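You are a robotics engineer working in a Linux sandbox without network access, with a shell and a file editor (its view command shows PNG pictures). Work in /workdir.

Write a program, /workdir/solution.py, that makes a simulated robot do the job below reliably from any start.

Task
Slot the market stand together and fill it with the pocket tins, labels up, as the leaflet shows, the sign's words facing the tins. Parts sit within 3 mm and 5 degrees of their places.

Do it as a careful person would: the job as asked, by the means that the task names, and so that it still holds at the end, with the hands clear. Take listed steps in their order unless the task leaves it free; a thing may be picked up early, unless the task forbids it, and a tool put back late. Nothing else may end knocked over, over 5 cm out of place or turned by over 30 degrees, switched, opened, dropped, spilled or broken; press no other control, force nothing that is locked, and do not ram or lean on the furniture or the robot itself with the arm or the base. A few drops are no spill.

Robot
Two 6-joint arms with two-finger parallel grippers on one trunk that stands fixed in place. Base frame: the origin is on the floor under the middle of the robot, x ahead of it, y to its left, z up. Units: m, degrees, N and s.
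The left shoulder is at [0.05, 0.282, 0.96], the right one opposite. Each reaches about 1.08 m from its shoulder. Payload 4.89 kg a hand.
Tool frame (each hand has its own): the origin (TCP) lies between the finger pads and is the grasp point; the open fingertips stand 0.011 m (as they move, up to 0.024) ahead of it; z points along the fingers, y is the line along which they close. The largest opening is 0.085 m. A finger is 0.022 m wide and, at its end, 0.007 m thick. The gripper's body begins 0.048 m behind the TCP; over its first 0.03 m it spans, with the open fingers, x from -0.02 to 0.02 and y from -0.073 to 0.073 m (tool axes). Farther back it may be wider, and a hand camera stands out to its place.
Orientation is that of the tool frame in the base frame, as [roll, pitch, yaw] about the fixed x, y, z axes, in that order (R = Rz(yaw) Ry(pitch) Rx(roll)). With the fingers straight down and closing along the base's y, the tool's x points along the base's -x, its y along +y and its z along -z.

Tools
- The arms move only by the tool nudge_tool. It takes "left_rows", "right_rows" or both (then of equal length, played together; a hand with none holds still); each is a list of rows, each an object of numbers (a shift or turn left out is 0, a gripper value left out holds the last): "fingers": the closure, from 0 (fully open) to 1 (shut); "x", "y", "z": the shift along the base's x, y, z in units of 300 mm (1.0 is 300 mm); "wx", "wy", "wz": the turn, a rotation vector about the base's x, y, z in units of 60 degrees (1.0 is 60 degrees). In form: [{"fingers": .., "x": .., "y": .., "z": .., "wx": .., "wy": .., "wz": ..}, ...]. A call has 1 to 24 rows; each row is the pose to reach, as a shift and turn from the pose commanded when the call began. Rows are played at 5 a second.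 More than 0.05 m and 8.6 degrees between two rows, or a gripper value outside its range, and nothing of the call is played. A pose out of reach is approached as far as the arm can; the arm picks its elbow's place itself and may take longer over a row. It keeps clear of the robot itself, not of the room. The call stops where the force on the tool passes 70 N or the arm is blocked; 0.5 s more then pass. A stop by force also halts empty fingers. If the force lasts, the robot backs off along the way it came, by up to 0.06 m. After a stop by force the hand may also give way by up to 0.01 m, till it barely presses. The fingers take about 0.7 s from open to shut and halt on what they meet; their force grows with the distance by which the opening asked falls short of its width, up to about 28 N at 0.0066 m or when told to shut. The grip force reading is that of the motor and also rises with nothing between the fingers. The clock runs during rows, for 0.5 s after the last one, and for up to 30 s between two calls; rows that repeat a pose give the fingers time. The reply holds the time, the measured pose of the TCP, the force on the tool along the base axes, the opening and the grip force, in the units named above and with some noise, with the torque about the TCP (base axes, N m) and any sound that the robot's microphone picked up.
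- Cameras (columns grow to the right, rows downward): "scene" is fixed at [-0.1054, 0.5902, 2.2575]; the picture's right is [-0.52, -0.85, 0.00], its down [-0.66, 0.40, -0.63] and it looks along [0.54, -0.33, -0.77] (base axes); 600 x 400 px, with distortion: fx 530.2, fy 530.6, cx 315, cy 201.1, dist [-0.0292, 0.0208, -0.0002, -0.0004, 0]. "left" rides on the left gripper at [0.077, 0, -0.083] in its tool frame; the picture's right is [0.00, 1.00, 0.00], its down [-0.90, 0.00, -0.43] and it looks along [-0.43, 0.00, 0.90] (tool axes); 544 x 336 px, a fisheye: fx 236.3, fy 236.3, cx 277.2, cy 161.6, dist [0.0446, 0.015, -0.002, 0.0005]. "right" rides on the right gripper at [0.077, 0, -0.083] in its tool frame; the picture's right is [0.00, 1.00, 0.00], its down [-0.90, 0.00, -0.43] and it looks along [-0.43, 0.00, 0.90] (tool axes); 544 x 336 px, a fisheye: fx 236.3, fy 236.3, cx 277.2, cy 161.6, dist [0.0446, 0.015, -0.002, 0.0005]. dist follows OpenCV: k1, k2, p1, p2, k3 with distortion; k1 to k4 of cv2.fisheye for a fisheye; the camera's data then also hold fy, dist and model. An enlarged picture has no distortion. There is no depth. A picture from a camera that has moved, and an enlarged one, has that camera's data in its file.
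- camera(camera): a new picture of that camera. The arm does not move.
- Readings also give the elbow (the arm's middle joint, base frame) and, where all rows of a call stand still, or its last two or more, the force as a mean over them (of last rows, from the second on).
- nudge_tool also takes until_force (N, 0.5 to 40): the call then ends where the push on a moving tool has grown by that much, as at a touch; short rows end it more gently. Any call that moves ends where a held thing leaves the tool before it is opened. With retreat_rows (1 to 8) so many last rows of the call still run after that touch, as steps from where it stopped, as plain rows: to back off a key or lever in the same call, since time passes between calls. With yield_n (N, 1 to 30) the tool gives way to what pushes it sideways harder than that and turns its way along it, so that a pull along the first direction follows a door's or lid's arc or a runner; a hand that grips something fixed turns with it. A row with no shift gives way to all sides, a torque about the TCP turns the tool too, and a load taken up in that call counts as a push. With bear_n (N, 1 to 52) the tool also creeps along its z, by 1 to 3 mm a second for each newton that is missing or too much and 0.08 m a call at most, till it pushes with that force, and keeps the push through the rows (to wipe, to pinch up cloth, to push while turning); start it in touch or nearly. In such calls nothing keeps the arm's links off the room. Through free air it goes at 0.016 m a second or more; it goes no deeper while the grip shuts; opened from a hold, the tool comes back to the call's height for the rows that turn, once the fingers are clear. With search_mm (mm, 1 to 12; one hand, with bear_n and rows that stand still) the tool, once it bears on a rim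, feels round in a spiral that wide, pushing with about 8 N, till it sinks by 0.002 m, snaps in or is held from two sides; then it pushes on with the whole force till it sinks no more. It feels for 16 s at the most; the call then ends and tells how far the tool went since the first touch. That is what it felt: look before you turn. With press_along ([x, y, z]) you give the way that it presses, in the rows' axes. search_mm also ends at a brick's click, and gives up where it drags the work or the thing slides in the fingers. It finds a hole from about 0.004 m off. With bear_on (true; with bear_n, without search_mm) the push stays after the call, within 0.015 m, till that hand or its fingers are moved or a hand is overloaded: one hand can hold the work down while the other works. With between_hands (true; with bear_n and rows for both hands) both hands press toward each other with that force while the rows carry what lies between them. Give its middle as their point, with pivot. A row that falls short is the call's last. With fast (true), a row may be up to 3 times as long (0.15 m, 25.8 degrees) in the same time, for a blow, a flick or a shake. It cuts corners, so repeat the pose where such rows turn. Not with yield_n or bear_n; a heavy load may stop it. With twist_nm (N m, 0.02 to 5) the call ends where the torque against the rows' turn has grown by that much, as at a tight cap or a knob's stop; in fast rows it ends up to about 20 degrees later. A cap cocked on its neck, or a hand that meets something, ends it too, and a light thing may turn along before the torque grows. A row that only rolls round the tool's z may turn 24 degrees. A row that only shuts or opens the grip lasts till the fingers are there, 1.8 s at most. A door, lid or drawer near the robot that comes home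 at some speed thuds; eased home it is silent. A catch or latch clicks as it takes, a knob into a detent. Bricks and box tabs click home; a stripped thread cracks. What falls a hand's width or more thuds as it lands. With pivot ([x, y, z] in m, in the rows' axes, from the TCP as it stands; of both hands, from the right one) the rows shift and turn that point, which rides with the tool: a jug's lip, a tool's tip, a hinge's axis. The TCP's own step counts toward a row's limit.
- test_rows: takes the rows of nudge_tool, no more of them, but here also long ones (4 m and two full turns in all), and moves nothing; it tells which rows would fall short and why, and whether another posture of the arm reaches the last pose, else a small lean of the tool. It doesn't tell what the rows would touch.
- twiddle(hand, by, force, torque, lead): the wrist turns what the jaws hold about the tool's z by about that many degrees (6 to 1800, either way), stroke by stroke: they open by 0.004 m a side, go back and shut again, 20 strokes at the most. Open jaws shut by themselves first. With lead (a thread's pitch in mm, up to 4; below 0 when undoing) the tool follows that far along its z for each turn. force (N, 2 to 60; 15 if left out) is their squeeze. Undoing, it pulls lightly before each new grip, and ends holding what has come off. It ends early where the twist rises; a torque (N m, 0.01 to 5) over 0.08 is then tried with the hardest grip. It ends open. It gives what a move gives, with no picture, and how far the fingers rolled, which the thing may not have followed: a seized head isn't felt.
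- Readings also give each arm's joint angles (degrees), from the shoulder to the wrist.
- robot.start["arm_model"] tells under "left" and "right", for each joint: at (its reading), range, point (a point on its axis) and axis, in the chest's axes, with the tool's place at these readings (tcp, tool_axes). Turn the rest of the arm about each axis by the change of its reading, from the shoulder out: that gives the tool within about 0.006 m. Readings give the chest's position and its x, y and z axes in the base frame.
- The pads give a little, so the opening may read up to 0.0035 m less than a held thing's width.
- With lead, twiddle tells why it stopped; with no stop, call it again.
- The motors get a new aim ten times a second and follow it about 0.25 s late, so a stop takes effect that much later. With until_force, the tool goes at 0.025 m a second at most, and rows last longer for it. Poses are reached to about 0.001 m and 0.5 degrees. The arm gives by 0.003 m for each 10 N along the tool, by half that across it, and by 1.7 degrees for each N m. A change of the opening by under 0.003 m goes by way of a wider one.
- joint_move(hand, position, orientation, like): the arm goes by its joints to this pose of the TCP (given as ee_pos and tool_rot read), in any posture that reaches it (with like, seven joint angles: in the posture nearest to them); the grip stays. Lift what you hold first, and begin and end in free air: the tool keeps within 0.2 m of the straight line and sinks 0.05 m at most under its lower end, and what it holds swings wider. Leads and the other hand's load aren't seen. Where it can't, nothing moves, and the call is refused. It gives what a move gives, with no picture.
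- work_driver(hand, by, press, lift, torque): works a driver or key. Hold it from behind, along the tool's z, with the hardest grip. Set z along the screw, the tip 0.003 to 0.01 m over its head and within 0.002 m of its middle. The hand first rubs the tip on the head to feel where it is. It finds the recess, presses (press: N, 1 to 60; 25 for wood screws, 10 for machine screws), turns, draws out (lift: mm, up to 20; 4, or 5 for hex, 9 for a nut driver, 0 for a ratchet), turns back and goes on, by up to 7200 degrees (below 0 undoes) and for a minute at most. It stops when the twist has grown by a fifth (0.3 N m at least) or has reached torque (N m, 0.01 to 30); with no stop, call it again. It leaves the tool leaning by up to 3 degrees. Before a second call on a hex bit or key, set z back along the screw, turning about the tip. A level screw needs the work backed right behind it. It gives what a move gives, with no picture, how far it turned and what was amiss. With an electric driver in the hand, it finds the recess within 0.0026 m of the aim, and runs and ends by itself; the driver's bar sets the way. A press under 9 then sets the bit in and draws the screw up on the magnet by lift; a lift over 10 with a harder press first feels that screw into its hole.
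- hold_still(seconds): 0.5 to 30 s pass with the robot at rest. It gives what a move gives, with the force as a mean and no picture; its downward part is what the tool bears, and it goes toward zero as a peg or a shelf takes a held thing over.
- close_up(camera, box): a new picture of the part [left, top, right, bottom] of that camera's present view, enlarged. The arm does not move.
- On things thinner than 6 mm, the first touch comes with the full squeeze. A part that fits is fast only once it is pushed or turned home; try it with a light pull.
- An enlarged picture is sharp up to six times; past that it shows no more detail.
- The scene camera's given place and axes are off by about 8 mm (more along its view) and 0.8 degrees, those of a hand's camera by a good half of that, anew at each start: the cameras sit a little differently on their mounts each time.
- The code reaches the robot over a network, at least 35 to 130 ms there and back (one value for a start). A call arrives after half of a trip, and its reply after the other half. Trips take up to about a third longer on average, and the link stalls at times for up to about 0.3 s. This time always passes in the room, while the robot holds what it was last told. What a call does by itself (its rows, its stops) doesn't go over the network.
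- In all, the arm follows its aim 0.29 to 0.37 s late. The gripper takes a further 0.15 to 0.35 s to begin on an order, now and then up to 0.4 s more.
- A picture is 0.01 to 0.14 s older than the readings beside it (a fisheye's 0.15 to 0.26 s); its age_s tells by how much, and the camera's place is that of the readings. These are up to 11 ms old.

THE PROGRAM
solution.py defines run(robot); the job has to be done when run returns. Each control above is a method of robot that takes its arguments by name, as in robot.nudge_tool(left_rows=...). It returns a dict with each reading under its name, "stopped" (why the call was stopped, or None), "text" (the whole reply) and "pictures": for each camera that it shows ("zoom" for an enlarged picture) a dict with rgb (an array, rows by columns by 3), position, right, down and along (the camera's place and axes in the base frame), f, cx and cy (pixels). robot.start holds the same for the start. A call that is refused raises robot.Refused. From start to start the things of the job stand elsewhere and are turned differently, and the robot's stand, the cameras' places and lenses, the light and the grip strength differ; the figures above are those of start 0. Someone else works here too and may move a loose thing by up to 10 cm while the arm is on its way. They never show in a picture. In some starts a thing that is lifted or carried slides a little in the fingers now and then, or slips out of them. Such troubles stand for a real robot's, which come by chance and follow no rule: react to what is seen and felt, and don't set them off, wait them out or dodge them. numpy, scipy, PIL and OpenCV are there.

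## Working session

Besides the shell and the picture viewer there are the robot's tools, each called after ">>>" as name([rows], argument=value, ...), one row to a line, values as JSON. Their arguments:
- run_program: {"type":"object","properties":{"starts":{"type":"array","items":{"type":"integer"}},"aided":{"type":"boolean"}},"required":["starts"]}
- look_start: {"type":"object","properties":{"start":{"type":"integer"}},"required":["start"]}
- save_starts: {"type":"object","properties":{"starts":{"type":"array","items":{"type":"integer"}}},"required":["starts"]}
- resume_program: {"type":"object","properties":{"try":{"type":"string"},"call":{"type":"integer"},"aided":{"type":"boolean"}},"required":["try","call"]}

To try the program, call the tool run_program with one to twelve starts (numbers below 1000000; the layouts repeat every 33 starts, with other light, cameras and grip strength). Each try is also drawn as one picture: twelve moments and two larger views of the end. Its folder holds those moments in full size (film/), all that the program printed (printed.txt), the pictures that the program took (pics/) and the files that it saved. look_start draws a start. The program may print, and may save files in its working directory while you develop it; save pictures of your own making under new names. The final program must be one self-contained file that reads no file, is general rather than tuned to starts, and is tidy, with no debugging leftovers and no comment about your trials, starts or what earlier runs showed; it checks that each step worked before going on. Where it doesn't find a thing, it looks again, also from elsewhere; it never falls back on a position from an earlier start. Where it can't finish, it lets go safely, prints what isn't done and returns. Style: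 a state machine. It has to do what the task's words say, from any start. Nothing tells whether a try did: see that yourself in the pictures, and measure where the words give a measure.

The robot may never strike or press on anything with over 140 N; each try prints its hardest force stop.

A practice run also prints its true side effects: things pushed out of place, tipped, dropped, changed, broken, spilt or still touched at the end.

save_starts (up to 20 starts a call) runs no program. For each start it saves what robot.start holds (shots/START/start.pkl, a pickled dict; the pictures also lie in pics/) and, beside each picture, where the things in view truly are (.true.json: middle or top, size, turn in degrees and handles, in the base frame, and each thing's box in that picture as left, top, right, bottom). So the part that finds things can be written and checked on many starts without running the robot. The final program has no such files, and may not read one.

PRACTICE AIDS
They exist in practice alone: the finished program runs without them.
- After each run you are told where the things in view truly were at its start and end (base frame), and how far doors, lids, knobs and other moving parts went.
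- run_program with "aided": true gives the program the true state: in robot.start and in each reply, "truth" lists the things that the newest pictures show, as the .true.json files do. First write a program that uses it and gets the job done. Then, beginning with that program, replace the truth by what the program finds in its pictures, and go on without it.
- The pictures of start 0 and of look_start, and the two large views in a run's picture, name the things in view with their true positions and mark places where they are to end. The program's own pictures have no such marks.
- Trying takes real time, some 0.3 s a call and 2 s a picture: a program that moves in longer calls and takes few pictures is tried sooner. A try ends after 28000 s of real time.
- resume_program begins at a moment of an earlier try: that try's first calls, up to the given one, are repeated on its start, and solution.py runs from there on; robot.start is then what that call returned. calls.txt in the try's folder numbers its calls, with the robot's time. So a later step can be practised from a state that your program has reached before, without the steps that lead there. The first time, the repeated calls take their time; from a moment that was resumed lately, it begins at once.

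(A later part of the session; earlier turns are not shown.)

View /workdir/pics/m.png

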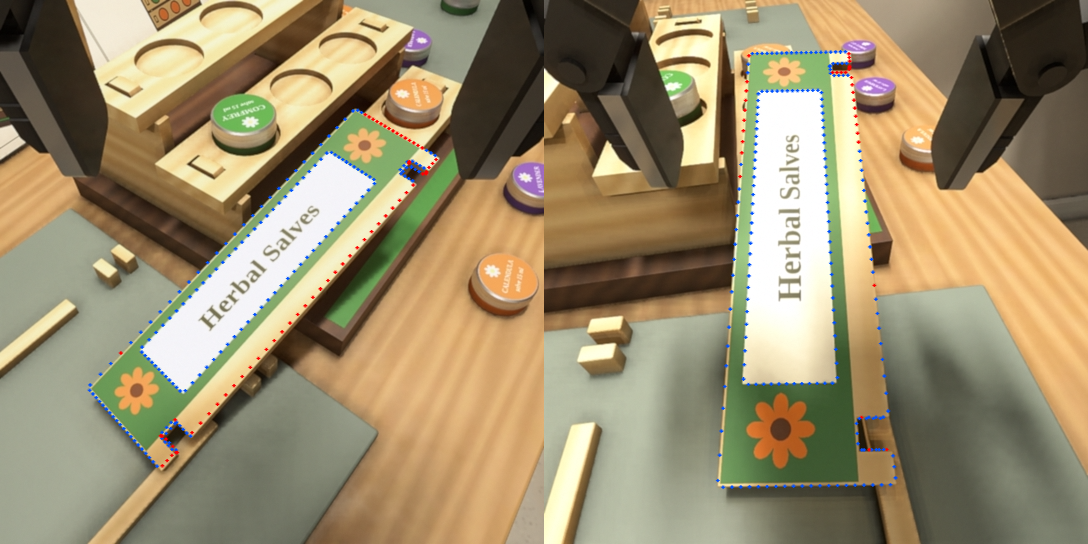

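```bash
cd /workdir && wc -l src/*.py && cat mk.sh && cat ed.py && cat src/a_geometry.py
```

```text
   313 src/a_geometry.py
   243 src/b_vision.py
   285 src/c_arm.py
   309 src/d_world.py
   236 src/e_plan.py
   632 src/f_job.py
  2018 total
#!/bin/bash
# mk.sh [dev file ...] : build solution.py from src, with development hooks appended; mk.sh final : without them
cd /workdir; cat src/[a-z]_*.py > core.py; cat core.py hook.py > dev.py
if [ "$1" == final ]; then grep -v '#dev$' core.py > solution.py; else cat dev.py "$@" > solution.py; fi
python3 -m py_compile solution.py
def sub(path, old, new, count=1):
    path='/workdir/src/'+{'a':'a_geometry','b':'b_vision','c':'c_arm','d':'d_world','e':'e_plan','f':'f_job'}[path]+'.py'
    s=open(path).read(); assert old in s, (path, old[:60]); open(path,'w').write(s.replace(old,new,count))
def between(path, a, b, new):
    path='/workdir/src/'+{'a':'a_geometry','b':'b_vision','c':'c_arm','d':'d_world','e':'e_plan','f':'f_job'}[path]+'.py'
    s=open(path).read(); i=s.index(a); j=s.index(b,i); open(path,'w').write(s[:i]+new+s[j:])
"""Slot the market stand together and fill it with the pocket tins.

The job follows the leaflet: two sides, three shelves, the calendula, comfrey
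and lavender tins from the lowest shelf up, and last the sign.

Things are found by fitting their edges to enlarged pictures of the hand
cameras. Poses are 4 x 4 matrices in the desk frame: its origin is the middle
of the plinth's top, x points to the back of the stand, y to the left, z up.
"""
import contextlib
import enum
import functools
import itertools

import cv2
import numpy as np
from scipy.optimize import least_squares
from scipy.spatial.transform import Rotation

MM = 0.001
UP = np.array([0.0, 0.0, 1.0])
FULL_OPENING = 0.085
SPARE_REACH = 4 * MM

# The kit's dimensions.
DESK_Z = -22 * MM
MAT_Z = -13 * MM
GROOVE_X, GROOVE_Y, GROOVE_DEPTH = 7 * MM, 98 * MM, 14 * MM
TABS = [(-71 * MM, 34 * MM), (-13 * MM, 64 * MM), (45 * MM, 94 * MM)]  # along a side, tread height
TAB_HEIGHT = 13 * MM
FORK_X, FORK_TOP, SIGN_SEAT, NOTCH = 87 * MM, 152 * MM, 120 * MM, 12 * MM
POCKETS = (-60 * MM, 0.0, 60 * MM)
POCKET_FLOOR = 5.5 * MM
ROW_COLOURS = ("calendula", "comfrey", "lavender")


# ---------------------------------------------------------------- poses

def unit(vectors):
    return vectors / (np.linalg.norm(vectors, axis=-1, keepdims=True) + 1e-12)


def shift(x=0.0, y=0.0, z=0.0):
    pose = np.eye(4)
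    pose[:3, 3] = x, y, z
    return pose


def turn(axes, degrees):
    pose = np.eye(4)
    pose[:3, :3] = Rotation.from_euler(axes, degrees, degrees=True).as_matrix()
    return pose


def twist(vector):
    """The pose of a shift (first three numbers) and a rotation vector (last three)."""
    pose = shift(*vector[:3])
    pose[:3, :3] = cv2.Rodrigues(np.array(vector[3:], float))[0]
    return pose


def inverse(pose):
    result = np.eye(4)
    result[:3, :3] = pose[:3, :3].T
    result[:3, 3] = -pose[:3, :3].T @ pose[:3, 3]
    return result


def carry(pose, points):
    return np.asarray(points) @ pose[:3, :3].T + pose[:3, 3]


def placed(pose, position):
    """The same orientation at another position."""
    result = pose.copy()
    result[:3, 3] = position
    return result


def rotation_between(start, end):
    return Rotation.from_matrix(end[:3, :3] @ start[:3, :3].T).as_rotvec()


def gap_between(a, b):
    """Distance and angle (degrees) between two poses."""
    return np.linalg.norm(a[:3, 3] - b[:3, 3]), np.degrees(np.linalg.norm(rotation_between(a, b)))


def heading_of(pose):
    """The turn about the vertical, read from the y axis."""
    return np.degrees(np.arctan2(-pose[0, 1], pose[1, 1]))


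def tilt_of(pose):
    return np.degrees(np.arccos(np.clip(pose[2, 2], -1, 1)))


def wrap(degrees):
    return (degrees + 180) % 360 - 180


def hand_pose(heading, tilt):
    """Fingers down, leaning by tilt toward the heading; the camera trails behind."""
    return turn("yz", [180 - tilt, heading])


# ---------------------------------------------------------------- models of the things

def boxes_mm(*boxes):
    """Boxes given as (x0, x1, y0, y1, z0, z1) in mm, as an array of low and high corners."""
    return np.sort(np.array(boxes, float).reshape(-1, 3, 2), axis=2).transpose(0, 2, 1) * MM


def cubes(middles, half):
    return np.stack([middles - half, middles + half], 1)


def corners_of(boxes, margin=0.0):
    """The corners of one box round them all."""
    return np.array(list(itertools.product(*zip(boxes[:, 0].min(0) - margin, boxes[:, 1].max(0) + margin))))


def skin(boxes, spacing):
    """Points that cover the faces of the boxes."""
    points = []
    for low, high in boxes:
        axes = [np.linspace(a, b, int(np.ceil((b - a) / spacing)) + 1) for a, b in zip(low, high)]
        grid = np.stack(np.meshgrid(*axes), -1).reshape(-1, 3)
        points.append(grid[((grid == low) | (grid == high)).any(1)])
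    return np.vstack(points)


def polyline(corners, facing=(0, 0, 0), closed=True):
    """Samples (point, tangent, facing) along straight edges between corners given in mm."""
    corners = np.array(corners, float) * MM
    samples = []
    for a, b in list(zip(corners, np.roll(corners, -1, 0)))[:None if closed else -1]:
        length = np.linalg.norm(b - a)
        if length > 5 * MM:
            count = int(np.clip(length / (3 * MM), 3, 30))
            for part in np.linspace(2 * MM / length, 1 - 2 * MM / length, count):
                samples.append([a + part * (b - a), (b - a) / length, facing])
    return samples


def rectangle(x0, x1, y0, y1, z, facing=(0, 0, 1)):
    return polyline([(x0, y0, z), (x1, y0, z), (x1, y1, z), (x0, y1, z)], facing)


def circle(x, z, radius, count, rise=1.0, outward=0.0):
    samples = []
    for angle in np.arange(count) * 2 * np.pi / count:
        out = np.array([np.cos(angle), np.sin(angle), 0])
        samples.append([(radius * out + (x, 0, z)) * MM, np.cross(UP, out), rise * UP + outward * out])
    return samples


def board(outline, thickness):
    """The edges of an upright board with this outline (x, z)."""
    half = thickness / 2
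    samples = [s for y in (-half, half) for s in polyline([(x, y, z) for x, z in outline])]
    return samples + [s for x, z in outline for s in polyline([(x, -half, z), (x, half, z)], closed=False)]


class Shape:
    """A thing's edges, and boxes that stand for its bulk.

    Spans tell, for each axis along which fingers can close on it, where they then touch it (mm).
    Faint edges are only of use where the thing is not seen from above.
    """

    def __init__(self, name, samples, boxes, faint=(), round_=False, **spans):
        self.name, self.boxes, self.round = name, boxes, round_
        self.spans = {"xyz".index(axis): np.array(span) * MM for axis, span in spans.items()}
        self.points, self.tangents, self.facings = np.array([*samples, *faint], float).transpose(1, 0, 2)
        self.faint = np.arange(len(self.points)) >= len(samples)
        self.rising = round_ & (self.facings[:, 2] == 1)  # a label's edge, which is whiter outside
        self.skin = skin(boxes, 8 * MM)
        self.middle = (self.skin.min(0) + self.skin.max(0)) / 2

    def visible(self, pose, eye):
        """Which of its edge samples the thing turns toward an eye."""
        eye = carry(inverse(pose), eye)
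        sight = unit(eye - self.points)
        facing = (np.sum(self.facings * sight, 1) > 0.12) | ~self.facings.any(1)
        covered = self.faint & (sight[:, 2] > 0.4) if self.round else hidden(eye, self.points, [Solid(self.boxes)])
        return facing & ~covered & (np.abs(np.sum(self.tangents * sight, 1)) < 0.97)

    def closing_axis(self, grip):
        return max(self.spans, key=lambda axis: abs(grip[axis, 1]))

    def width(self, grip):
        """How wide the thing is between the pads; a grip is the tool's pose in the thing's frame."""
        return np.ptp(self.spans[self.closing_axis(grip)])

    def resting(self, pose, height):
        """This orientation, with the thing's middle over the origin and its lowest point at a height."""
        points = self.skin @ pose[:3, :3].T
        return placed(pose, [*-(pose[:3, :3] @ self.middle)[:2], height - points[:, 2].min()])


def plinth_shape():
    samples = rectangle(-118, 118, -118, 118, 0) + rectangle(-114, -100, -110, 110, 0)
    samples += rectangle(-92.7, 106.7, 93.05, 102.95, 0) + rectangle(-92.7, 106.7, -102.95, -93.05, 0)
    return Shape("plinth", samples, boxes_mm((-118, 118, -118, 118, -22, 0)))


def side_shape():
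    outline, boxes = [(-99, 1)], []
    for (x, z), front in zip(np.array(TABS) / MM, (-99, -41, 17)):
        outline += [(front, z), (x - 10, z), (x - 10, z + 10), (x - 8, z + 13), (x + 8, z + 13),
                    (x + 10, z + 10), (x + 10, z), (front + 58, z)]
        boxes += [(front, 99, -4.5, 4.5, 0, z), (x - 9, x + 9, -4.5, 4.5, 0, z + 13)]
    outline += [(75, 152), (82, 152), (83.3, 148), (83.3, 132), (90.7, 132), (90.7, 148), (92, 152),
                (99, 152), (99, 1)]
    boxes += [(75, 99, -4.5, 4.5, 0, 132), (75, 82.5, -4.5, 4.5, 130, 152), (91.5, 99, -4.5, 4.5, 130, 152)]
    return Shape("side", board(outline, 9), boxes_mm(*boxes), y=(-4.5, 4.5), z=(0, 77))


def shelf_shape():
    samples = rectangle(-114, 114, -26, 26, 11, (0, 0, 0)) + rectangle(-114, 114, -26, 26, 0, (0, 0, 0))
    for x, (z, facing) in itertools.product((-98, 98), ((11, UP), (0, -UP))):
        samples += rectangle(x - 5.2, x + 5.2, -10.6, 10.6, z, facing)
    for x in POCKETS:
        samples += circle(x / MM, 11, 21.2, 28)
    return Shape("shelf", samples, boxes_mm((-114, 114, -26, 26, 0, 11)), y=(-26, 26))


def sign_shape():
    outline = [(-114, 1), (-114, 62), (114, 62), (114, 1), (103.3, 1), (103.3, 13), (92.7, 13), (92.7, 1),
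               (-92.7, 1), (-92.7, 13), (-103.3, 13), (-103.3, 1)]
    face = (0, -1, 0)
    samples = board(outline, 6) + polyline([(-80.5, -3, 19), (80.5, -3, 19), (80.5, -3, 55), (-80.5, -3, 55)], face)
    boxes = boxes_mm((-114, 114, -3, 3, 13, 62), (-92.7, 92.7, -3, 3, 0, 14),
                     (-114, -103.3, -3, 3, 0, 14), (103.3, 114, -3, 3, 0, 14))
    return Shape("sign", samples, boxes, y=(-3, 3), z=(0, 62))


def tin_shape():
    samples = circle(0, 19, 18.3, 48) + circle(0, 1.0, 19.3, 24, -0.15, 1.0)
    faint = circle(0, 0, 18.6, 48, -1.0) + circle(0, 8.8, 19.6, 36, 0.0, 1.0) + circle(0, 18.3, 19.7, 36, 0.0, 1.0)
    boxes = boxes_mm((-20, 20, -9, 9, 0, 19), (-9, 9, -20, 20, 0, 19), (-16, 16, -16, 16, 0, 19))
    return Shape("tin", samples, boxes, faint, round_=True, x=(-20, 20), y=(-20, 20), z=(0, 19))


PLINTH, SIDE, SHELF, SIGN, TIN = plinth_shape(), side_shape(), shelf_shape(), sign_shape(), tin_shape()


def fingertip(opening):
    """How far the fingertips stand ahead of the TCP."""
    return np.sqrt(0.0572 ** 2 - (opening / 2 - 0.006) ** 2) - 0.0331


def gripper_boxes(opening):
    tip, gap = fingertip(opening) / MM, opening / 2 / MM
    boxes = [(-20, 20, -40, 40, -90, -48), (-39, 39, -39, 39, -200, -88)]
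    for s in (-1, 1):
        boxes += [(-11, 11, s * gap, s * (gap + 7), tip - 36, tip),
                  (-8, 8, s * (gap + 7), s * (gap + 12), tip - 36, tip - 8),
                  (-18, 18, s * gap, s * (gap + 16), -60, tip - 33),
                  (-14, 14, s * gap, s * (gap + 31), -60, tip - 41),
                  (-20, 20, s * 30, s * max(62, gap + 31), -90, -46)]
    return boxes_mm(*boxes)


CAMERA_BOXES = boxes_mm((64, 102, -15, 15, -113, -76), (38, 70, -7, 7, -127, -98), (-58, -28, -22, 22, -120, -76))


def hand_boxes(opening):
    return np.vstack([gripper_boxes(opening), CAMERA_BOXES])


def grown(boxes, margin):
    return boxes + np.array([[-margin], [margin]])


class Solid:
    """Boxes at a pose."""

    def __init__(self, boxes, pose=np.eye(4)):
        self.boxes, self.back = boxes, inverse(pose)
        corners = carry(pose, corners_of(boxes))
        self.low, self.high = corners.min(0), corners.max(0)


def hidden(eye, points, solids):
    """Which points the solids hide from the eye."""
    result = np.zeros(len(points), bool)
    for solid in solids:
        origin = carry(solid.back, eye)
        rays = (carry(solid.back, points) - origin)[:, None] + 1e-12
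        a, b = (solid.boxes[:, 0] + 0.3 * MM - origin) / rays, (solid.boxes[:, 1] - 0.3 * MM - origin) / rays
        enter, leave = np.minimum(a, b).max(2), np.maximum(a, b).min(2)
        result |= ((enter < leave) & (enter < 1) & (leave > 0)).any(1)
    return result


def clearance(points, solids, enough=0.03):
    """The least distance from the points to the solids; negative inside them."""
    x, y, z = np.ascontiguousarray(points.T)
    least, low, high = enough, np.array([x.min(), y.min(), z.min()]), np.array([x.max(), y.max(), z.max()])
    for solid in solids:
        (x0, y0, z0), (x1, y1, z1) = solid.low - max(least, 0), solid.high + max(least, 0)
        if low[2] < z1 and low[1] < y1 and high[1] > y0 and low[0] < x1 and high[0] > x0:
            near = points[(z < z1) & (z > z0) & (y < y1) & (y > y0) & (x < x1) & (x > x0)]
            if len(near):
                near = carry(solid.back, near)[:, None]
                beyond = np.maximum(solid.boxes[:, 0] - near, near - solid.boxes[:, 1])
                distance = np.linalg.norm(np.maximum(beyond, 0), axis=2) + np.minimum(beyond.max(2), 0)
                least = min(least, distance.min())
    return least
```

```bash
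cd /workdir && cat src/b_vision.py
```

```text
# ---------------------------------------------------------------- seeing

CONTRAST = np.array([[1 / 3, 1 / 3, 1 / 3], [1.0, -1.0, 0.0], [0.0, 0.8, -0.8]], np.float32)
EDGE_MIN = 0.035
RIM_SCALE = 2000  # pixels per metre from which the bare rim round a label shows
BINS = 8


def camera_pose(picture):
    u, _, v = np.linalg.svd(np.column_stack([picture["right"], picture["down"], picture["along"]]))
    pose = shift(*picture["position"])
    pose[:3, :3] = u @ v
    return pose


def distort(picture, rays):
    """The pixels at which a camera with a real lens shows rays given in its own axes."""
    k = picture["dist"]
    off_axis = np.hypot(rays[..., 0], rays[..., 1]) + 1e-9
    if picture["model"] == "fisheye":
        t = np.arctan2(off_axis, rays[..., 2])
        radius = t * (1 + k[0] * t ** 2 + k[1] * t ** 4 + k[2] * t ** 6 + k[3] * t ** 8)
    else:
        t = np.minimum(off_axis / np.maximum(rays[..., 2], 1e-6), 2)
        radius = t * (1 + k[0] * t ** 2 + k[1] * t ** 4)
    scale = (radius / off_axis)[..., None] * (picture["f"], picture["fy"])
    return rays[..., :2] * scale + (picture["cx"], picture["cy"])


def sample(image, pixels):
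    pixels = pixels.astype(np.float32)
    return cv2.remap(image, pixels[..., 0], pixels[..., 1], cv2.INTER_LINEAR, borderMode=cv2.BORDER_REPLICATE)


class View:
    """An enlarged picture, with the camera's and the hand's poses when it was taken."""

    def __init__(self, picture, tool, eye, opening):
        self.rgb = np.asarray(picture["rgb"])
        self.f, self.centre = picture["f"], np.array([picture["cx"], picture["cy"]])
        self.tool, self.camera, self.opening, self.blockers = tool, tool @ eye, opening, []
        self.image = cv2.GaussianBlur(self.rgb.astype(np.float32) @ CONTRAST.T, (0, 0), 0.8)
        self.size = np.array(self.rgb.shape[1::-1])

    def project(self, points):
        local = carry(inverse(self.camera), points)
        depth = np.maximum(local[..., 2], 1e-3)
        return self.centre + self.f * local[..., :2] / depth[..., None], depth

    def shows(self, points, solids=(), border=4):
        pixels, depth = self.project(points)
        inside = ((pixels > border) & (pixels < self.size - 1 - border)).all(1) & (depth > 0.015)
        fingers = grown(gripper_boxes(self.opening), 1.5 * MM)
        return inside & ~hidden(self.camera[:3, 3], points, [Solid(fingers, self.tool), *self.blockers, *solids])

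    def colours(self, points):
        return sample(self.rgb, self.project(points)[0][None])[0].astype(float)

    def edges(self, shape, pose, solids=()):
        """The samples of a shape that should show: indices, pixels, unit normals and pixels per metre."""
        points, tangents = carry(pose, shape.points), shape.tangents @ pose[:3, :3].T
        index = np.flatnonzero(shape.visible(pose, self.camera[:3, 3]) & self.shows(points, solids))
        pixels, depth = self.project(points[index])
        along = unit(self.project(points[index] + 1e-4 * tangents[index])[0] - pixels)
        return index, pixels, along[:, ::-1] * (-1, 1), self.f / depth

    def match(self, shape, pose, reach, solids=()):
        """For each sample that should show, the picture's edge within reach (m) across it."""
        index, pixels, normals, scale = self.edges(shape, pose, solids)
        if not len(index):
            return index, pixels, normals, np.zeros(0), scale
        span = np.clip(reach * scale, 1.5, 30)[:, None]
        steps = np.arange(-np.ceil(span.max()) - 1, np.ceil(span.max()) + 1.1, 0.5)
        line = pixels[:, None] + steps[:, None] * normals[:, None]
        aside = 1.5 * normals[:, None, ::-1] * (1, -1)
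        before, on, after = (sample(self.image, line + k * aside) for k in (-1, 0, 1))
        profile = (before + on + after) / 3
        across = np.linalg.norm(profile[:, 2:] - profile[:, :-2], axis=2)
        lengthwise = np.linalg.norm(after - before, axis=2)[:, 1:-1] / 3
        light = profile[..., 0].mean(1, keepdims=True) + 25
        a, b, c, steps = across[:, :-2], across[:, 1:-1], across[:, 2:], steps[2:-2]
        peak = (b >= a) & (b > c) & (b > 2 * lengthwise[:, 1:-1]) & (b > EDGE_MIN * light) & (np.abs(steps) <= span)
        whiteness = (profile @ np.linalg.inv(CONTRAST).T).min(2)
        rising = shape.rising[index] & (scale > RIM_SCALE)
        peak &= ~rising[:, None] | (whiteness[:, 3:-1] > whiteness[:, 1:-3])
        merit = np.where(peak, np.sqrt(b / light) * np.exp(-(steps / span) ** 2), 0)
        best = np.arange(len(index)), merit.argmax(1)
        offset = steps[best[1]] + 0.25 * (a - c)[best] / np.minimum((a - 2 * b + c)[best], -1e-6)
        strength = np.where(peak[best], (b / light)[best], 0)
        offset = np.where(peak[best], offset, 0)
        return index, pixels + offset[:, None] * normals, normals, strength, scale

    def edge_maps(self, radius):
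        """How much more than its surroundings each pixel lies near an edge, for each edge direction."""
        gx, gy = (cv2.Sobel(self.image, cv2.CV_32F, *d, scale=0.125) for d in ((1, 0), (0, 1)))
        xx, yy, xy = (gx * gx).sum(2), (gy * gy).sum(2), (gx * gy).sum(2)
        power = np.hypot(xx - yy, 2 * xy) / (cv2.blur(self.image[..., 0], (9, 9)) + 25) ** 2
        strength, direction = power / (power + (2 * EDGE_MIN) ** 2), np.arctan2(2 * xy, xx - yy) / 2
        disc = cv2.getStructuringElement(cv2.MORPH_ELLIPSE, (2 * radius + 1,) * 2)
        maps = []
        for k in range(BINS):
            near = cv2.dilate((strength * np.cos(direction - k * np.pi / BINS) ** 10).astype(np.float32), disc)
            near = cv2.GaussianBlur(near, (0, 0), 0.6 * radius)
            maps.append(near - 0.7 * cv2.blur(near, (10 * radius + 1,) * 2))
        return np.array(maps)


class Fit:
    """A pose, the share of the expected edges that the pictures bear out, and how many they are."""

    def __init__(self, pose, shares, count):
        self.pose, self.shares, self.count = pose, shares, count
        self.support = min(shares, default=0.0)
        self.merit = count * self.support

    def good(self, support=0.55, count=25):
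        return self.support >= support and self.count >= count


def fit_pose(shape, pose, views, sigma, reach=3 * MM, solids=()):
    """Refine a pose. Sigma is how far it may be off: three shifts (mm) and three turns (degrees), in its own axes."""
    stiffness = np.diag(1 / (np.r_[np.array(sigma[:3]) * MM, np.radians(sigma[3:])] + 1e-7) ** 2)
    prior, change = pose, np.zeros(6)
    for reach in np.geomspace(reach, 0.7 * MM, max(3, int(2.5 * np.log2(reach / (0.35 * MM))))):
        matches = [view.match(shape, pose, reach, solids) for view in views]
        for _ in range(3):
            lhs, rhs = stiffness.copy(), -stiffness @ change
            for view, (index, found, normals, strength, scale) in zip(views, matches):
                to_camera = inverse(view.camera) @ pose
                local = carry(to_camera, shape.points[index])
                flat = local[:, :2] / local[:, 2:]
                error = np.sum((view.centre + view.f * flat - found) * normals, 1)
                pull = np.c_[normals, -np.sum(normals * flat, 1)] * (view.f / local[:, 2:]) @ to_camera[:3, :3]
                jacobian = np.c_[pull, np.cross(shape.points[index], pull)]
                noise = np.maximum(0.5, 0.15 * MM * scale)
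                weight = np.minimum(strength / (3 * EDGE_MIN), 1) / (3 * noise) ** 2
                weight /= 1 + (error / np.maximum(noise, 0.35 * reach * scale)) ** 2
                lhs += jacobian.T @ (weight[:, None] * jacobian)
                rhs -= jacobian.T @ (weight * error)
            change += np.linalg.solve(lhs, rhs)
            pose = prior @ twist(change)
    return judge_pose(shape, pose, views, solids)


def judge_pose(shape, pose, views, solids=()):
    shares, count = [], 0
    for view in views:
        index, found, _, strength, scale = view.match(shape, pose, 0.8 * MM, solids)
        error = np.linalg.norm(view.project(carry(pose, shape.points[index]))[0] - found, axis=1)
        borne_out = (strength > 0) & (error < np.maximum(1.2, 0.6 * MM * scale))
        count += borne_out.sum()
        if len(index) >= 12:
            shares.append(borne_out.mean())
    return Fit(pose, shares, count)


def scan(shape, turns, views, low, high, step, count, plane=np.eye(3)[:2]):
    """The likeliest poses of a shape: each of the given poses is tried at all shifts in a plane from low to high."""
    xs, ys = np.arange(low[0], high[0] + step, step), np.arange(low[1], high[1] + step, step)
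    grid = np.stack(np.meshgrid(xs, ys, indexing="ij"), -1).reshape(-1, 2) @ plane
    scores = np.zeros((len(turns), len(grid)), np.float32)
    for view in views:
        axes, centre = view.camera[:3, :3], grid.mean(0) + turns[0][:3, 3]
        maps = view.edge_maps(max(1, round(0.6 * step * view.f / np.linalg.norm(centre - view.camera[:3, 3]))))
        moves = (grid @ axes).astype(np.float32)
        for score, pose in zip(scores, turns):
            index = np.flatnonzero(shape.visible(pose, view.camera[:3, 3] - grid.mean(0)))
            index = index[np.linspace(0, len(index) - 1, min(len(index), 90)).astype(int)]
            local = carry(inverse(view.camera) @ pose, shape.points[index]).astype(np.float32)
            for point, along in zip(local, shape.tangents[index] @ pose[:3, :3].T @ axes):
                x, y, z = (moves + point).T
                z = np.maximum(z, 1e-3)
                u, v = x / z, y / z
                direction = np.arctan2(along[0] - u * along[2], v * along[2] - along[1])
                k = np.rint(direction * (BINS / np.pi)).astype(int) % BINS
                u, v = np.rint(u * view.f + view.centre[0]).astype(int), np.rint(v * view.f + view.centre[1]).astype(int)
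                inside = (u >= 0) & (u < view.size[0]) & (v >= 0) & (v < view.size[1])
                score += maps[k, v * inside, u * inside] * inside / len(index)
    best = scores.max(0).reshape(len(xs), len(ys))
    peaks = np.flatnonzero((best == cv2.dilate(best, np.ones((5, 5), np.uint8))) & (best > 0))
    peaks = peaks[np.argsort(-best.ravel()[peaks])][:count]
    return [shift(*grid[i]) @ turns[scores[:, i].argmax()] for i in peaks]


def register(view, things, solids, slack):
    """Correct a view's own pose, which may be off by slack, by known things in it; tells whether they show."""
    samples = []
    for thing in things:
        index, axes = view.edges(thing.shape, thing.pose, solids)[0], thing.pose[:3, :3].T
        samples += zip(carry(thing.pose, thing.shape.points[index]), thing.shape.tangents[index] @ axes,
                       np.zeros((len(index), 3)))
    if len(samples) < 40:
        return False
    scene = Shape("scene", samples, boxes_mm((0, 1, 0, 1, -99, -98)))
    guesses = scan(scene, [np.eye(4)], [view], (-slack, -slack), (slack, slack), 1.5 * MM, 3, view.camera[:3, :2].T)
    sigma = (slack / MM,) * 3 + (50 * slack,) * 3
    fit = max((fit_pose(scene, guess, [view], sigma, 2 * MM) for guess in [np.eye(4), *guesses]), key=lambda fit: fit.count)
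    log("register", ps(fit.pose), "%.2f" % fit.support, fit.count)  #dev
    if fit.good():
        view.camera, view.tool = inverse(fit.pose) @ view.camera, inverse(fit.pose) @ view.tool
    return fit.good()


def spot_plinth(pictures):
    """Rough poses of the plinth in the base frame, best first, from whole pictures of any cameras."""
    cell, half = 5 * MM, 29
    xs, ys = np.arange(0.15, 1.3, cell), np.arange(-1.0, 1.0, cell)
    px, py = np.meshgrid(*[np.arange(-half, half + 1) * cell] * 2, indexing="ij")
    templates = []
    for heading in range(-70, 71, 5):
        x, y = np.moveaxis(np.stack([px, py], -1) @ turn("z", heading)[:2, :2], -1, 0)
        stripe = (abs(x + 0.107) < 0.007) & (abs(y) < 0.11)
        flanks = (abs(x + 0.107) < 0.03) & (abs(y) < 0.13) & ~((abs(x + 0.107) < 0.012) & (abs(y) < 0.115))
        top = (abs(x - 0.01) < 0.1) & (abs(y) < 0.11)
        around = (abs(x) < 0.14) & (abs(y) < 0.14) & ((abs(x) > 0.125) | (abs(y) > 0.125))
        grooves = (abs(x - GROOVE_X) < 0.1) & (abs(abs(y) - GROOVE_Y) < 0.005)
        green = stripe / stripe.sum() - flanks / flanks.sum()
        light = around / around.sum() - 0.5 * top / top.sum() - 0.5 * grooves / grooves.sum()
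        templates.append((heading, np.float32(np.dstack([green, 0.25 * light]))))
    features = []
    for picture in pictures:
        r, g, b = np.moveaxis(cv2.GaussianBlur(np.float32(picture["rgb"]), (0, 0), 0.7) + 8, 2, 0)
        light = np.log((r + g + b) / np.median(r + g + b))
        features.append(np.dstack([np.clip(8 * (g - np.maximum(r, b)) / g, 0, 1), np.clip(light, -1.2, 0.3)]))
    found = []
    for z in np.arange(0.66, 0.87, 0.025):
        plane = np.stack([*np.meshgrid(xs, ys, indexing="ij"), np.full((len(xs), len(ys)), z)], -1)
        above = 0
        for picture, feature in zip(pictures, features):
            pixels = distort(picture, carry(inverse(camera_pose(picture)), plane))
            inside = ((pixels >= 0) & (pixels < feature.shape[1::-1])).all(2)
            above = above + sample(feature, pixels) * inside[..., None]
        for heading, template in templates:
            _, score, _, (j, i) = cv2.minMaxLoc(cv2.matchTemplate(np.float32(above), template, cv2.TM_CCORR))
            found.append((score, shift(xs[i + half], ys[j + half], z) @ turn("z", heading)))
    found.sort(key=lambda item: -item[0])
    distinct = []
    for _, pose in found:
        if all(gap_between(pose, other)[0] > 0.08 for other in distinct):
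            distinct.append(pose)
    return distinct[:3]
```

```bash
cd /workdir && cat src/c_arm.py
```

```text
# ---------------------------------------------------------------- the arms

LINK_RADIUS, BERTH = 0.06, 0.19
ROWS_PER_CALL = 21
SETTLED = 1.4 * MM


class Halted(Exception):
    """A move through free air was stopped."""

    def __init__(self, arm, reason):
        super().__init__(reason)
        self.arm = arm


@functools.lru_cache(maxsize=None)
def hand_skin(opening_mm):
    boxes = hand_boxes(opening_mm * MM)
    fine = boxes[:, 1, 2] > -0.01
    return np.vstack([skin(boxes[fine], 5 * MM), skin(boxes[~fine], 13 * MM)])


def bare_hand(opening):
    """Points on the hand, in the tool frame."""
    return hand_skin(round(opening / MM))


def loaded_hand(shape, grip):
    """Points on the hand and on the thing that it holds, in the tool frame."""
    return np.vstack([bare_hand(shape.width(grip)), carry(inverse(grip), shape.skin)])


def steps(start, end, length=0.04, angle=7.5):
    """Poses along the straight way from start (left out) to end."""
    distance, degrees = gap_between(start, end)
    count = max(1, int(np.ceil(max(distance / length, degrees / angle))))
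    move, rotation = end[:3, 3] - start[:3, 3], rotation_between(start, end)
    return [placed(twist(np.r_[0, 0, 0, part * rotation]) @ start, start[:3, 3] + part * move)
            for part in np.arange(1, count + 1) / count]


class Arm:
    """One arm with its hand's camera. Each arm keeps its own measure of where the desk frame is."""

    def __init__(self, robot, name):
        def length(vector, axis):
            return np.linalg.norm(np.cross(vector, axis))

        self.robot, self.name, self.reading = robot, name, robot.start
        model, chest = robot.start["arm_model"][name], np.array(robot.start["chest position"])
        joints, tcp = np.array(model["point"]), np.array(model["tcp"])
        across, fingers = np.array(model["axis"][1]), np.array(model["tool_axes"][2])
        self.base = chest + joints[0]
        self.upper, self.fore = length(joints[3] - joints[1], across), length(joints[4] - joints[3], across)
        self.link, self.hand = length(joints[6] - joints[5], fingers), (tcp - joints[5]) @ fingers
        self.offset = (joints[5] - joints[0]) @ across
        self.lens = {key: value for key, value in robot.start["pictures"][name].items() if key != "rgb"}
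        self.aim = self.measured()
        self.eye, self.desk, self.calibrated = inverse(self.aim) @ camera_pose(self.lens), np.eye(4), False
        self.pad_offset = None  # how far along the tool's y the camera sees the middle between the pads

    # What the arm reads.

    def read(self, key):
        return np.array(self.reading[f"{self.name}_{key}"], float)

    def measured(self):
        return placed(turn("xyz", self.read("tool_rot")), self.read("ee_pos"))

    @property
    def pose(self):
        return inverse(self.desk) @ self.measured()

    @property
    def target(self):
        """The pose that the arm was last told to take."""
        return inverse(self.desk) @ self.aim

    @property
    def opening(self):
        return float(np.clip(self.read("grip_width"), 0, FULL_OPENING))

    @property
    def force(self):
        return self.read("force") @ self.desk[:3, :3]

    # Where the arm can go.

    def outward(self, position):
        """The level direction from the arm's base to a position."""
        return unit((position - carry(inverse(self.desk), self.base)) * (1, 1, 0))

    def bearing(self, position):
        x, y, _ = self.outward(position)
        return np.degrees(np.arctan2(y, x))

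    def posture(self, pose, wrist_limit=168):
        """The reach left to spare at a pose (below zero if it can't be taken), and points along the links."""
        x, y, z, position = (self.desk @ pose)[:3].T
        wrist = position - self.hand * z - self.base
        radius = np.hypot(*wrist[:2])
        if radius < 0.24:
            return -MM, None
        angle = np.arctan2(wrist[1], wrist[0]) - np.arcsin(self.offset / radius)
        across = np.array([-np.sin(angle), np.cos(angle), 0])
        link = np.cross(z, across)
        bend = np.linalg.norm(link) + 1e-9
        link /= bend
        end = wrist - self.link * link - self.offset * across
        span = np.linalg.norm(end)
        spare = self.upper + self.fore - span
        if spare < 0 or span < 0.25 or bend < 0.3 or abs(np.arctan2(link @ y, -link @ x)) > np.radians(wrist_limit):
            return min(spare, -MM), None
        along = (self.upper ** 2 - self.fore ** 2 + span ** 2) / (2 * span)
        elbow = (along * end + np.sqrt(self.upper ** 2 - along ** 2) * np.cross(end, across)) / span
        links = np.vstack([np.linspace(elbow, end, 6), np.linspace(end, wrist - self.link * link, 3)[1:], wrist])
        return spare, carry(inverse(self.desk), links + self.base)

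    @property
    def solids(self):
        """The hand and, roughly, the links, where they now are."""
        links = self.posture(self.pose)[1]
        boxes = [] if links is None else [Solid(cubes(links, LINK_RADIUS))]
        return [Solid(hand_boxes(self.opening), self.pose), *boxes]

    @property
    def berth(self):
        """The room round the upper arm that the robot keeps the other arm out of."""
        return Solid(cubes(carry(inverse(self.desk), np.linspace(self.base, self.read("elbow"), 4)), BERTH))

    def room(self, pose, bulk, solids):
        """The spare reach, and the clearance of the links and of the hand's bulk (points in the tool frame)."""
        spare, links = self.posture(pose)
        if spare < SPARE_REACH:
            return spare, -1.0
        return spare, min(clearance(carry(pose, bulk), solids), clearance(links, solids, 0.1) - LINK_RADIUS)

    def route(self, start, goal, bulk, solids, margin=0.018):
        """Corners of a clear way to the goal, the lowest that is found; None if there is none."""
        ends = [(end[:3, 3], self.room(end, bulk, solids)[1]) for end in (start, goal)]

        def clear(a, b):
            for pose in steps(a, b, 0.015, 5)[::-1]:
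                needed = min(margin, *(max(free, -0.05) - 1.5 * MM + 0.2 * np.linalg.norm(pose[:3, 3] - at) for at, free in ends))
                if self.room(pose, bulk, solids)[1] < needed:
                    return False
            return True

        def raised(pose, height, pull):
            return shift(*(max(height - pose[2, 3], 0) * UP - pull * self.outward(pose[:3, 3]))) @ pose

        if self.posture(goal)[0] < SPARE_REACH:
            return None
        if clear(start, goal):
            return [goal]
        lowest = min(start[2, 3], goal[2, 3])
        for height in lowest + np.array([0.03, 0.06, 0.09, 0.12, 0.16, 0.2, 0.25, 0.3]):
            pulls = (0, 0.03, 0.07, 0.14)
            firsts = [p for p in (raised(start, height, pull) for pull in pulls) if clear(start, p)]
            lasts = [p for p in (raised(goal, height, pull) for pull in pulls) if firsts and clear(goal, p)]
            for first, last in itertools.product(firsts, lasts):
                if clear(first, last):
                    return [first, last, goal]
            for first, last, swing in itertools.product(firsts[-1:], lasts[-1:], (0, -45, 45)):
                middle = (first[:3, 3] + last[:3, 3]) / 2
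                neutral = placed(hand_pose(self.bearing(middle) + swing, 20), middle)
                if clear(first, neutral) and clear(neutral, last):
                    return [first, neutral, last, goal]
        return self.route(start, goal, bulk, solids, margin / 2) if margin > 0.005 else None

    def vantages(self, point, heading, tilt, distance, bulk, solids):
        """Free poses from which the camera looks at a point, beginning with the nearest to the one asked for."""
        aside = np.cross(self.outward(point), UP)
        changes = itertools.product((0, 0.04, 0.08, 0.13), (0, -20, 20, -40, 40, -65, 65, -90, 90), range(0, 50, 7))
        for farther, swing, lean in sorted(changes, key=lambda change: np.abs(change) @ (250, 0.6, 1)):
            pose = twist(np.r_[0, 0, 0, np.radians(lean) * aside]) @ hand_pose(heading + swing, tilt)
            pose = placed(pose, point - carry(pose @ self.eye, (0, 0, distance + farther)))
            spare, free = self.room(pose, bulk, solids)
            if spare > 0.015 and free > 0.02 and (pose @ self.eye)[2, 2] < -0.4:
                yield pose

    # Moving.

    def play(self, poses, opening=None, **options):
        """Play poses as rows; gives the reason if the move was stopped. The fingers narrow first, or widen last."""
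        grips = [{}] * len(poses)
        if opening is not None:
            first = len(poses) - 3 if opening > self.opening else 0
            grips[first:] = [{"fingers": float(np.clip(1 - opening / FULL_OPENING, 0, 1))}] * len(poses[first:])
        for first in range(0, len(poses), ROWS_PER_CALL):
            aims = [self.desk @ pose for pose in poses[first:first + ROWS_PER_CALL]]
            moves = [np.r_[(aim - self.aim)[:3, 3] / 0.3, np.degrees(rotation_between(self.aim, aim)) / 60] for aim in aims]
            rows = [dict(zip(("x", "y", "z", "wx", "wy", "wz"), move.tolist()), **grip)
                    for move, grip in zip(moves, grips[first:])]
            self.reading = self.robot.nudge_tool(**{f"{self.name}_rows": rows}, **options)
            stopped = self.reading["stopped"]
            if not stopped and "as far as the arm can" in self.reading["text"]:
                stopped = gap_between(self.measured(), aims[-1])[0] > 2.5 * MM and "the rows fell short"
            if stopped:
                self.aim = self.stopped_aim([self.aim, *aims], stopped)
                return stopped
            self.aim = self.measured() if options.keys() & {"yield_n", "bear_n"} else aims[-1]
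        return None

    def stopped_aim(self, aims, reason):
        """What the arm is told to hold after a stop: a pose on the rows' line, or else the one it has."""
        measured = self.measured()
        if "row's line" not in reason:
            return measured
        line = [pose for a, b in zip(aims, aims[1:]) for pose in [a, *steps(a, b, 0.2 * MM, 0.1)]]
        return min(line, key=lambda pose: gap_between(pose, measured)[0])

    def follow(self, corners, opening=None, length=0.04):
        """Go through free air by these corners and come to rest."""
        poses = [self.target]
        for corner in corners:
            poses += steps(poses[-1], corner, length)
            poses.append(corner)
        stopped = self.play(poses[1:] + [corners[-1]], opening)
        if stopped:
            raise Halted(self, stopped)

    def creep(self, *corners):
        """A short, slow move, after which the order held is checked against where the hand is; gives the miss."""
        self.follow(corners, length=0.006)
        miss = gap_between(self.aim, self.measured())[0]
        share = 0.3 if miss < SETTLED else 0.85
        change = twist(np.r_[0, 0, 0, 0.3 * rotation_between(self.aim, self.measured())])
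        self.aim = placed(change @ self.aim, ((1 - share) * self.aim + share * self.measured())[:3, 3])
        return miss

    def settle(self, goal):
        """Creep to a pose in free air, again if the hand ends up beside it."""
        for _ in range(3):
            if self.creep(goal) < SETTLED:
                break

    def feel(self, goal, force, length, **options):
        """Move toward a goal until something resists; tells whether something did."""
        return self.play(steps(self.target, goal, length, 1) + [goal], until_force=force, **options)

    def set_fingers(self, opening):
        self.play([self.target] * 3, opening)

    # Looking.

    def look(self, points):
        """An enlarged picture that holds these points."""
        local = carry(inverse(self.pose @ self.eye), points)
        flat = np.clip(local[:, :2] / np.maximum(local[:, 2:], 0.02), -1.3, 1.3)
        half = np.clip(np.ptp(flat, axis=0).max() / 2 + 0.04, 0.2, 1.1)
        u, v = np.clip((flat.min(0) + flat.max(0)) / 2, (half - 1.4, -0.6), (1.4 - half, 0.6))
        corners = distort(self.lens, np.array([[u - half, v, 1], [u + half, v, 1]]))
        box = [corners[0, 0], corners[:, 1].mean() - 8, corners[1, 0], corners[:, 1].mean() + 8]
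        picture = self.robot.close_up(camera=self.name, box=[int(round(b)) for b in box])["pictures"]["zoom"]
        return View(picture, self.pose, self.eye, self.opening)

    def calibrate(self, sightings, plinth):
        """Find the camera's true seat and the desk frame from views of the plinth, each with its pose as fitted."""
        matches = []
        for view, pose in sightings:
            index, found, normals, strength, _ = view.match(PLINTH, pose, 0.8 * MM)
            seen = strength > 0
            matches.append((view, PLINTH.points[index[seen]], found[seen], normals[seen]))

        def changes(x):
            return self.eye @ twist(x[:6]), twist(np.r_[x[6:9], 0, 0, x[9]])

        def errors(x):
            eye, desk = changes(x)
            parts = [x[:6] / 0.02]
            for view, points, found, normals in matches:
                local = carry(inverse(view.tool @ eye) @ desk @ plinth, points)
                parts.append(np.sum((view.centre + view.f * local[:, :2] / local[:, 2:] - found) * normals, 1))
            return np.concatenate(parts)

        rough = least_squares(errors, np.zeros(10), x_scale=0.01).x
        result = least_squares(errors, rough, x_scale=0.01, loss="cauchy", f_scale=0.4)
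        self.calibrated = np.median(np.abs(result.fun)) < 0.6
        log(self.name, "calibration", result.x[:3] * 1e3, np.degrees(result.x[3:6]), "residual %.2f" % np.median(np.abs(result.fun)))  #dev
        if self.calibrated:
            self.eye, desk = changes(result.x)
            self.desk = self.desk @ desk
```

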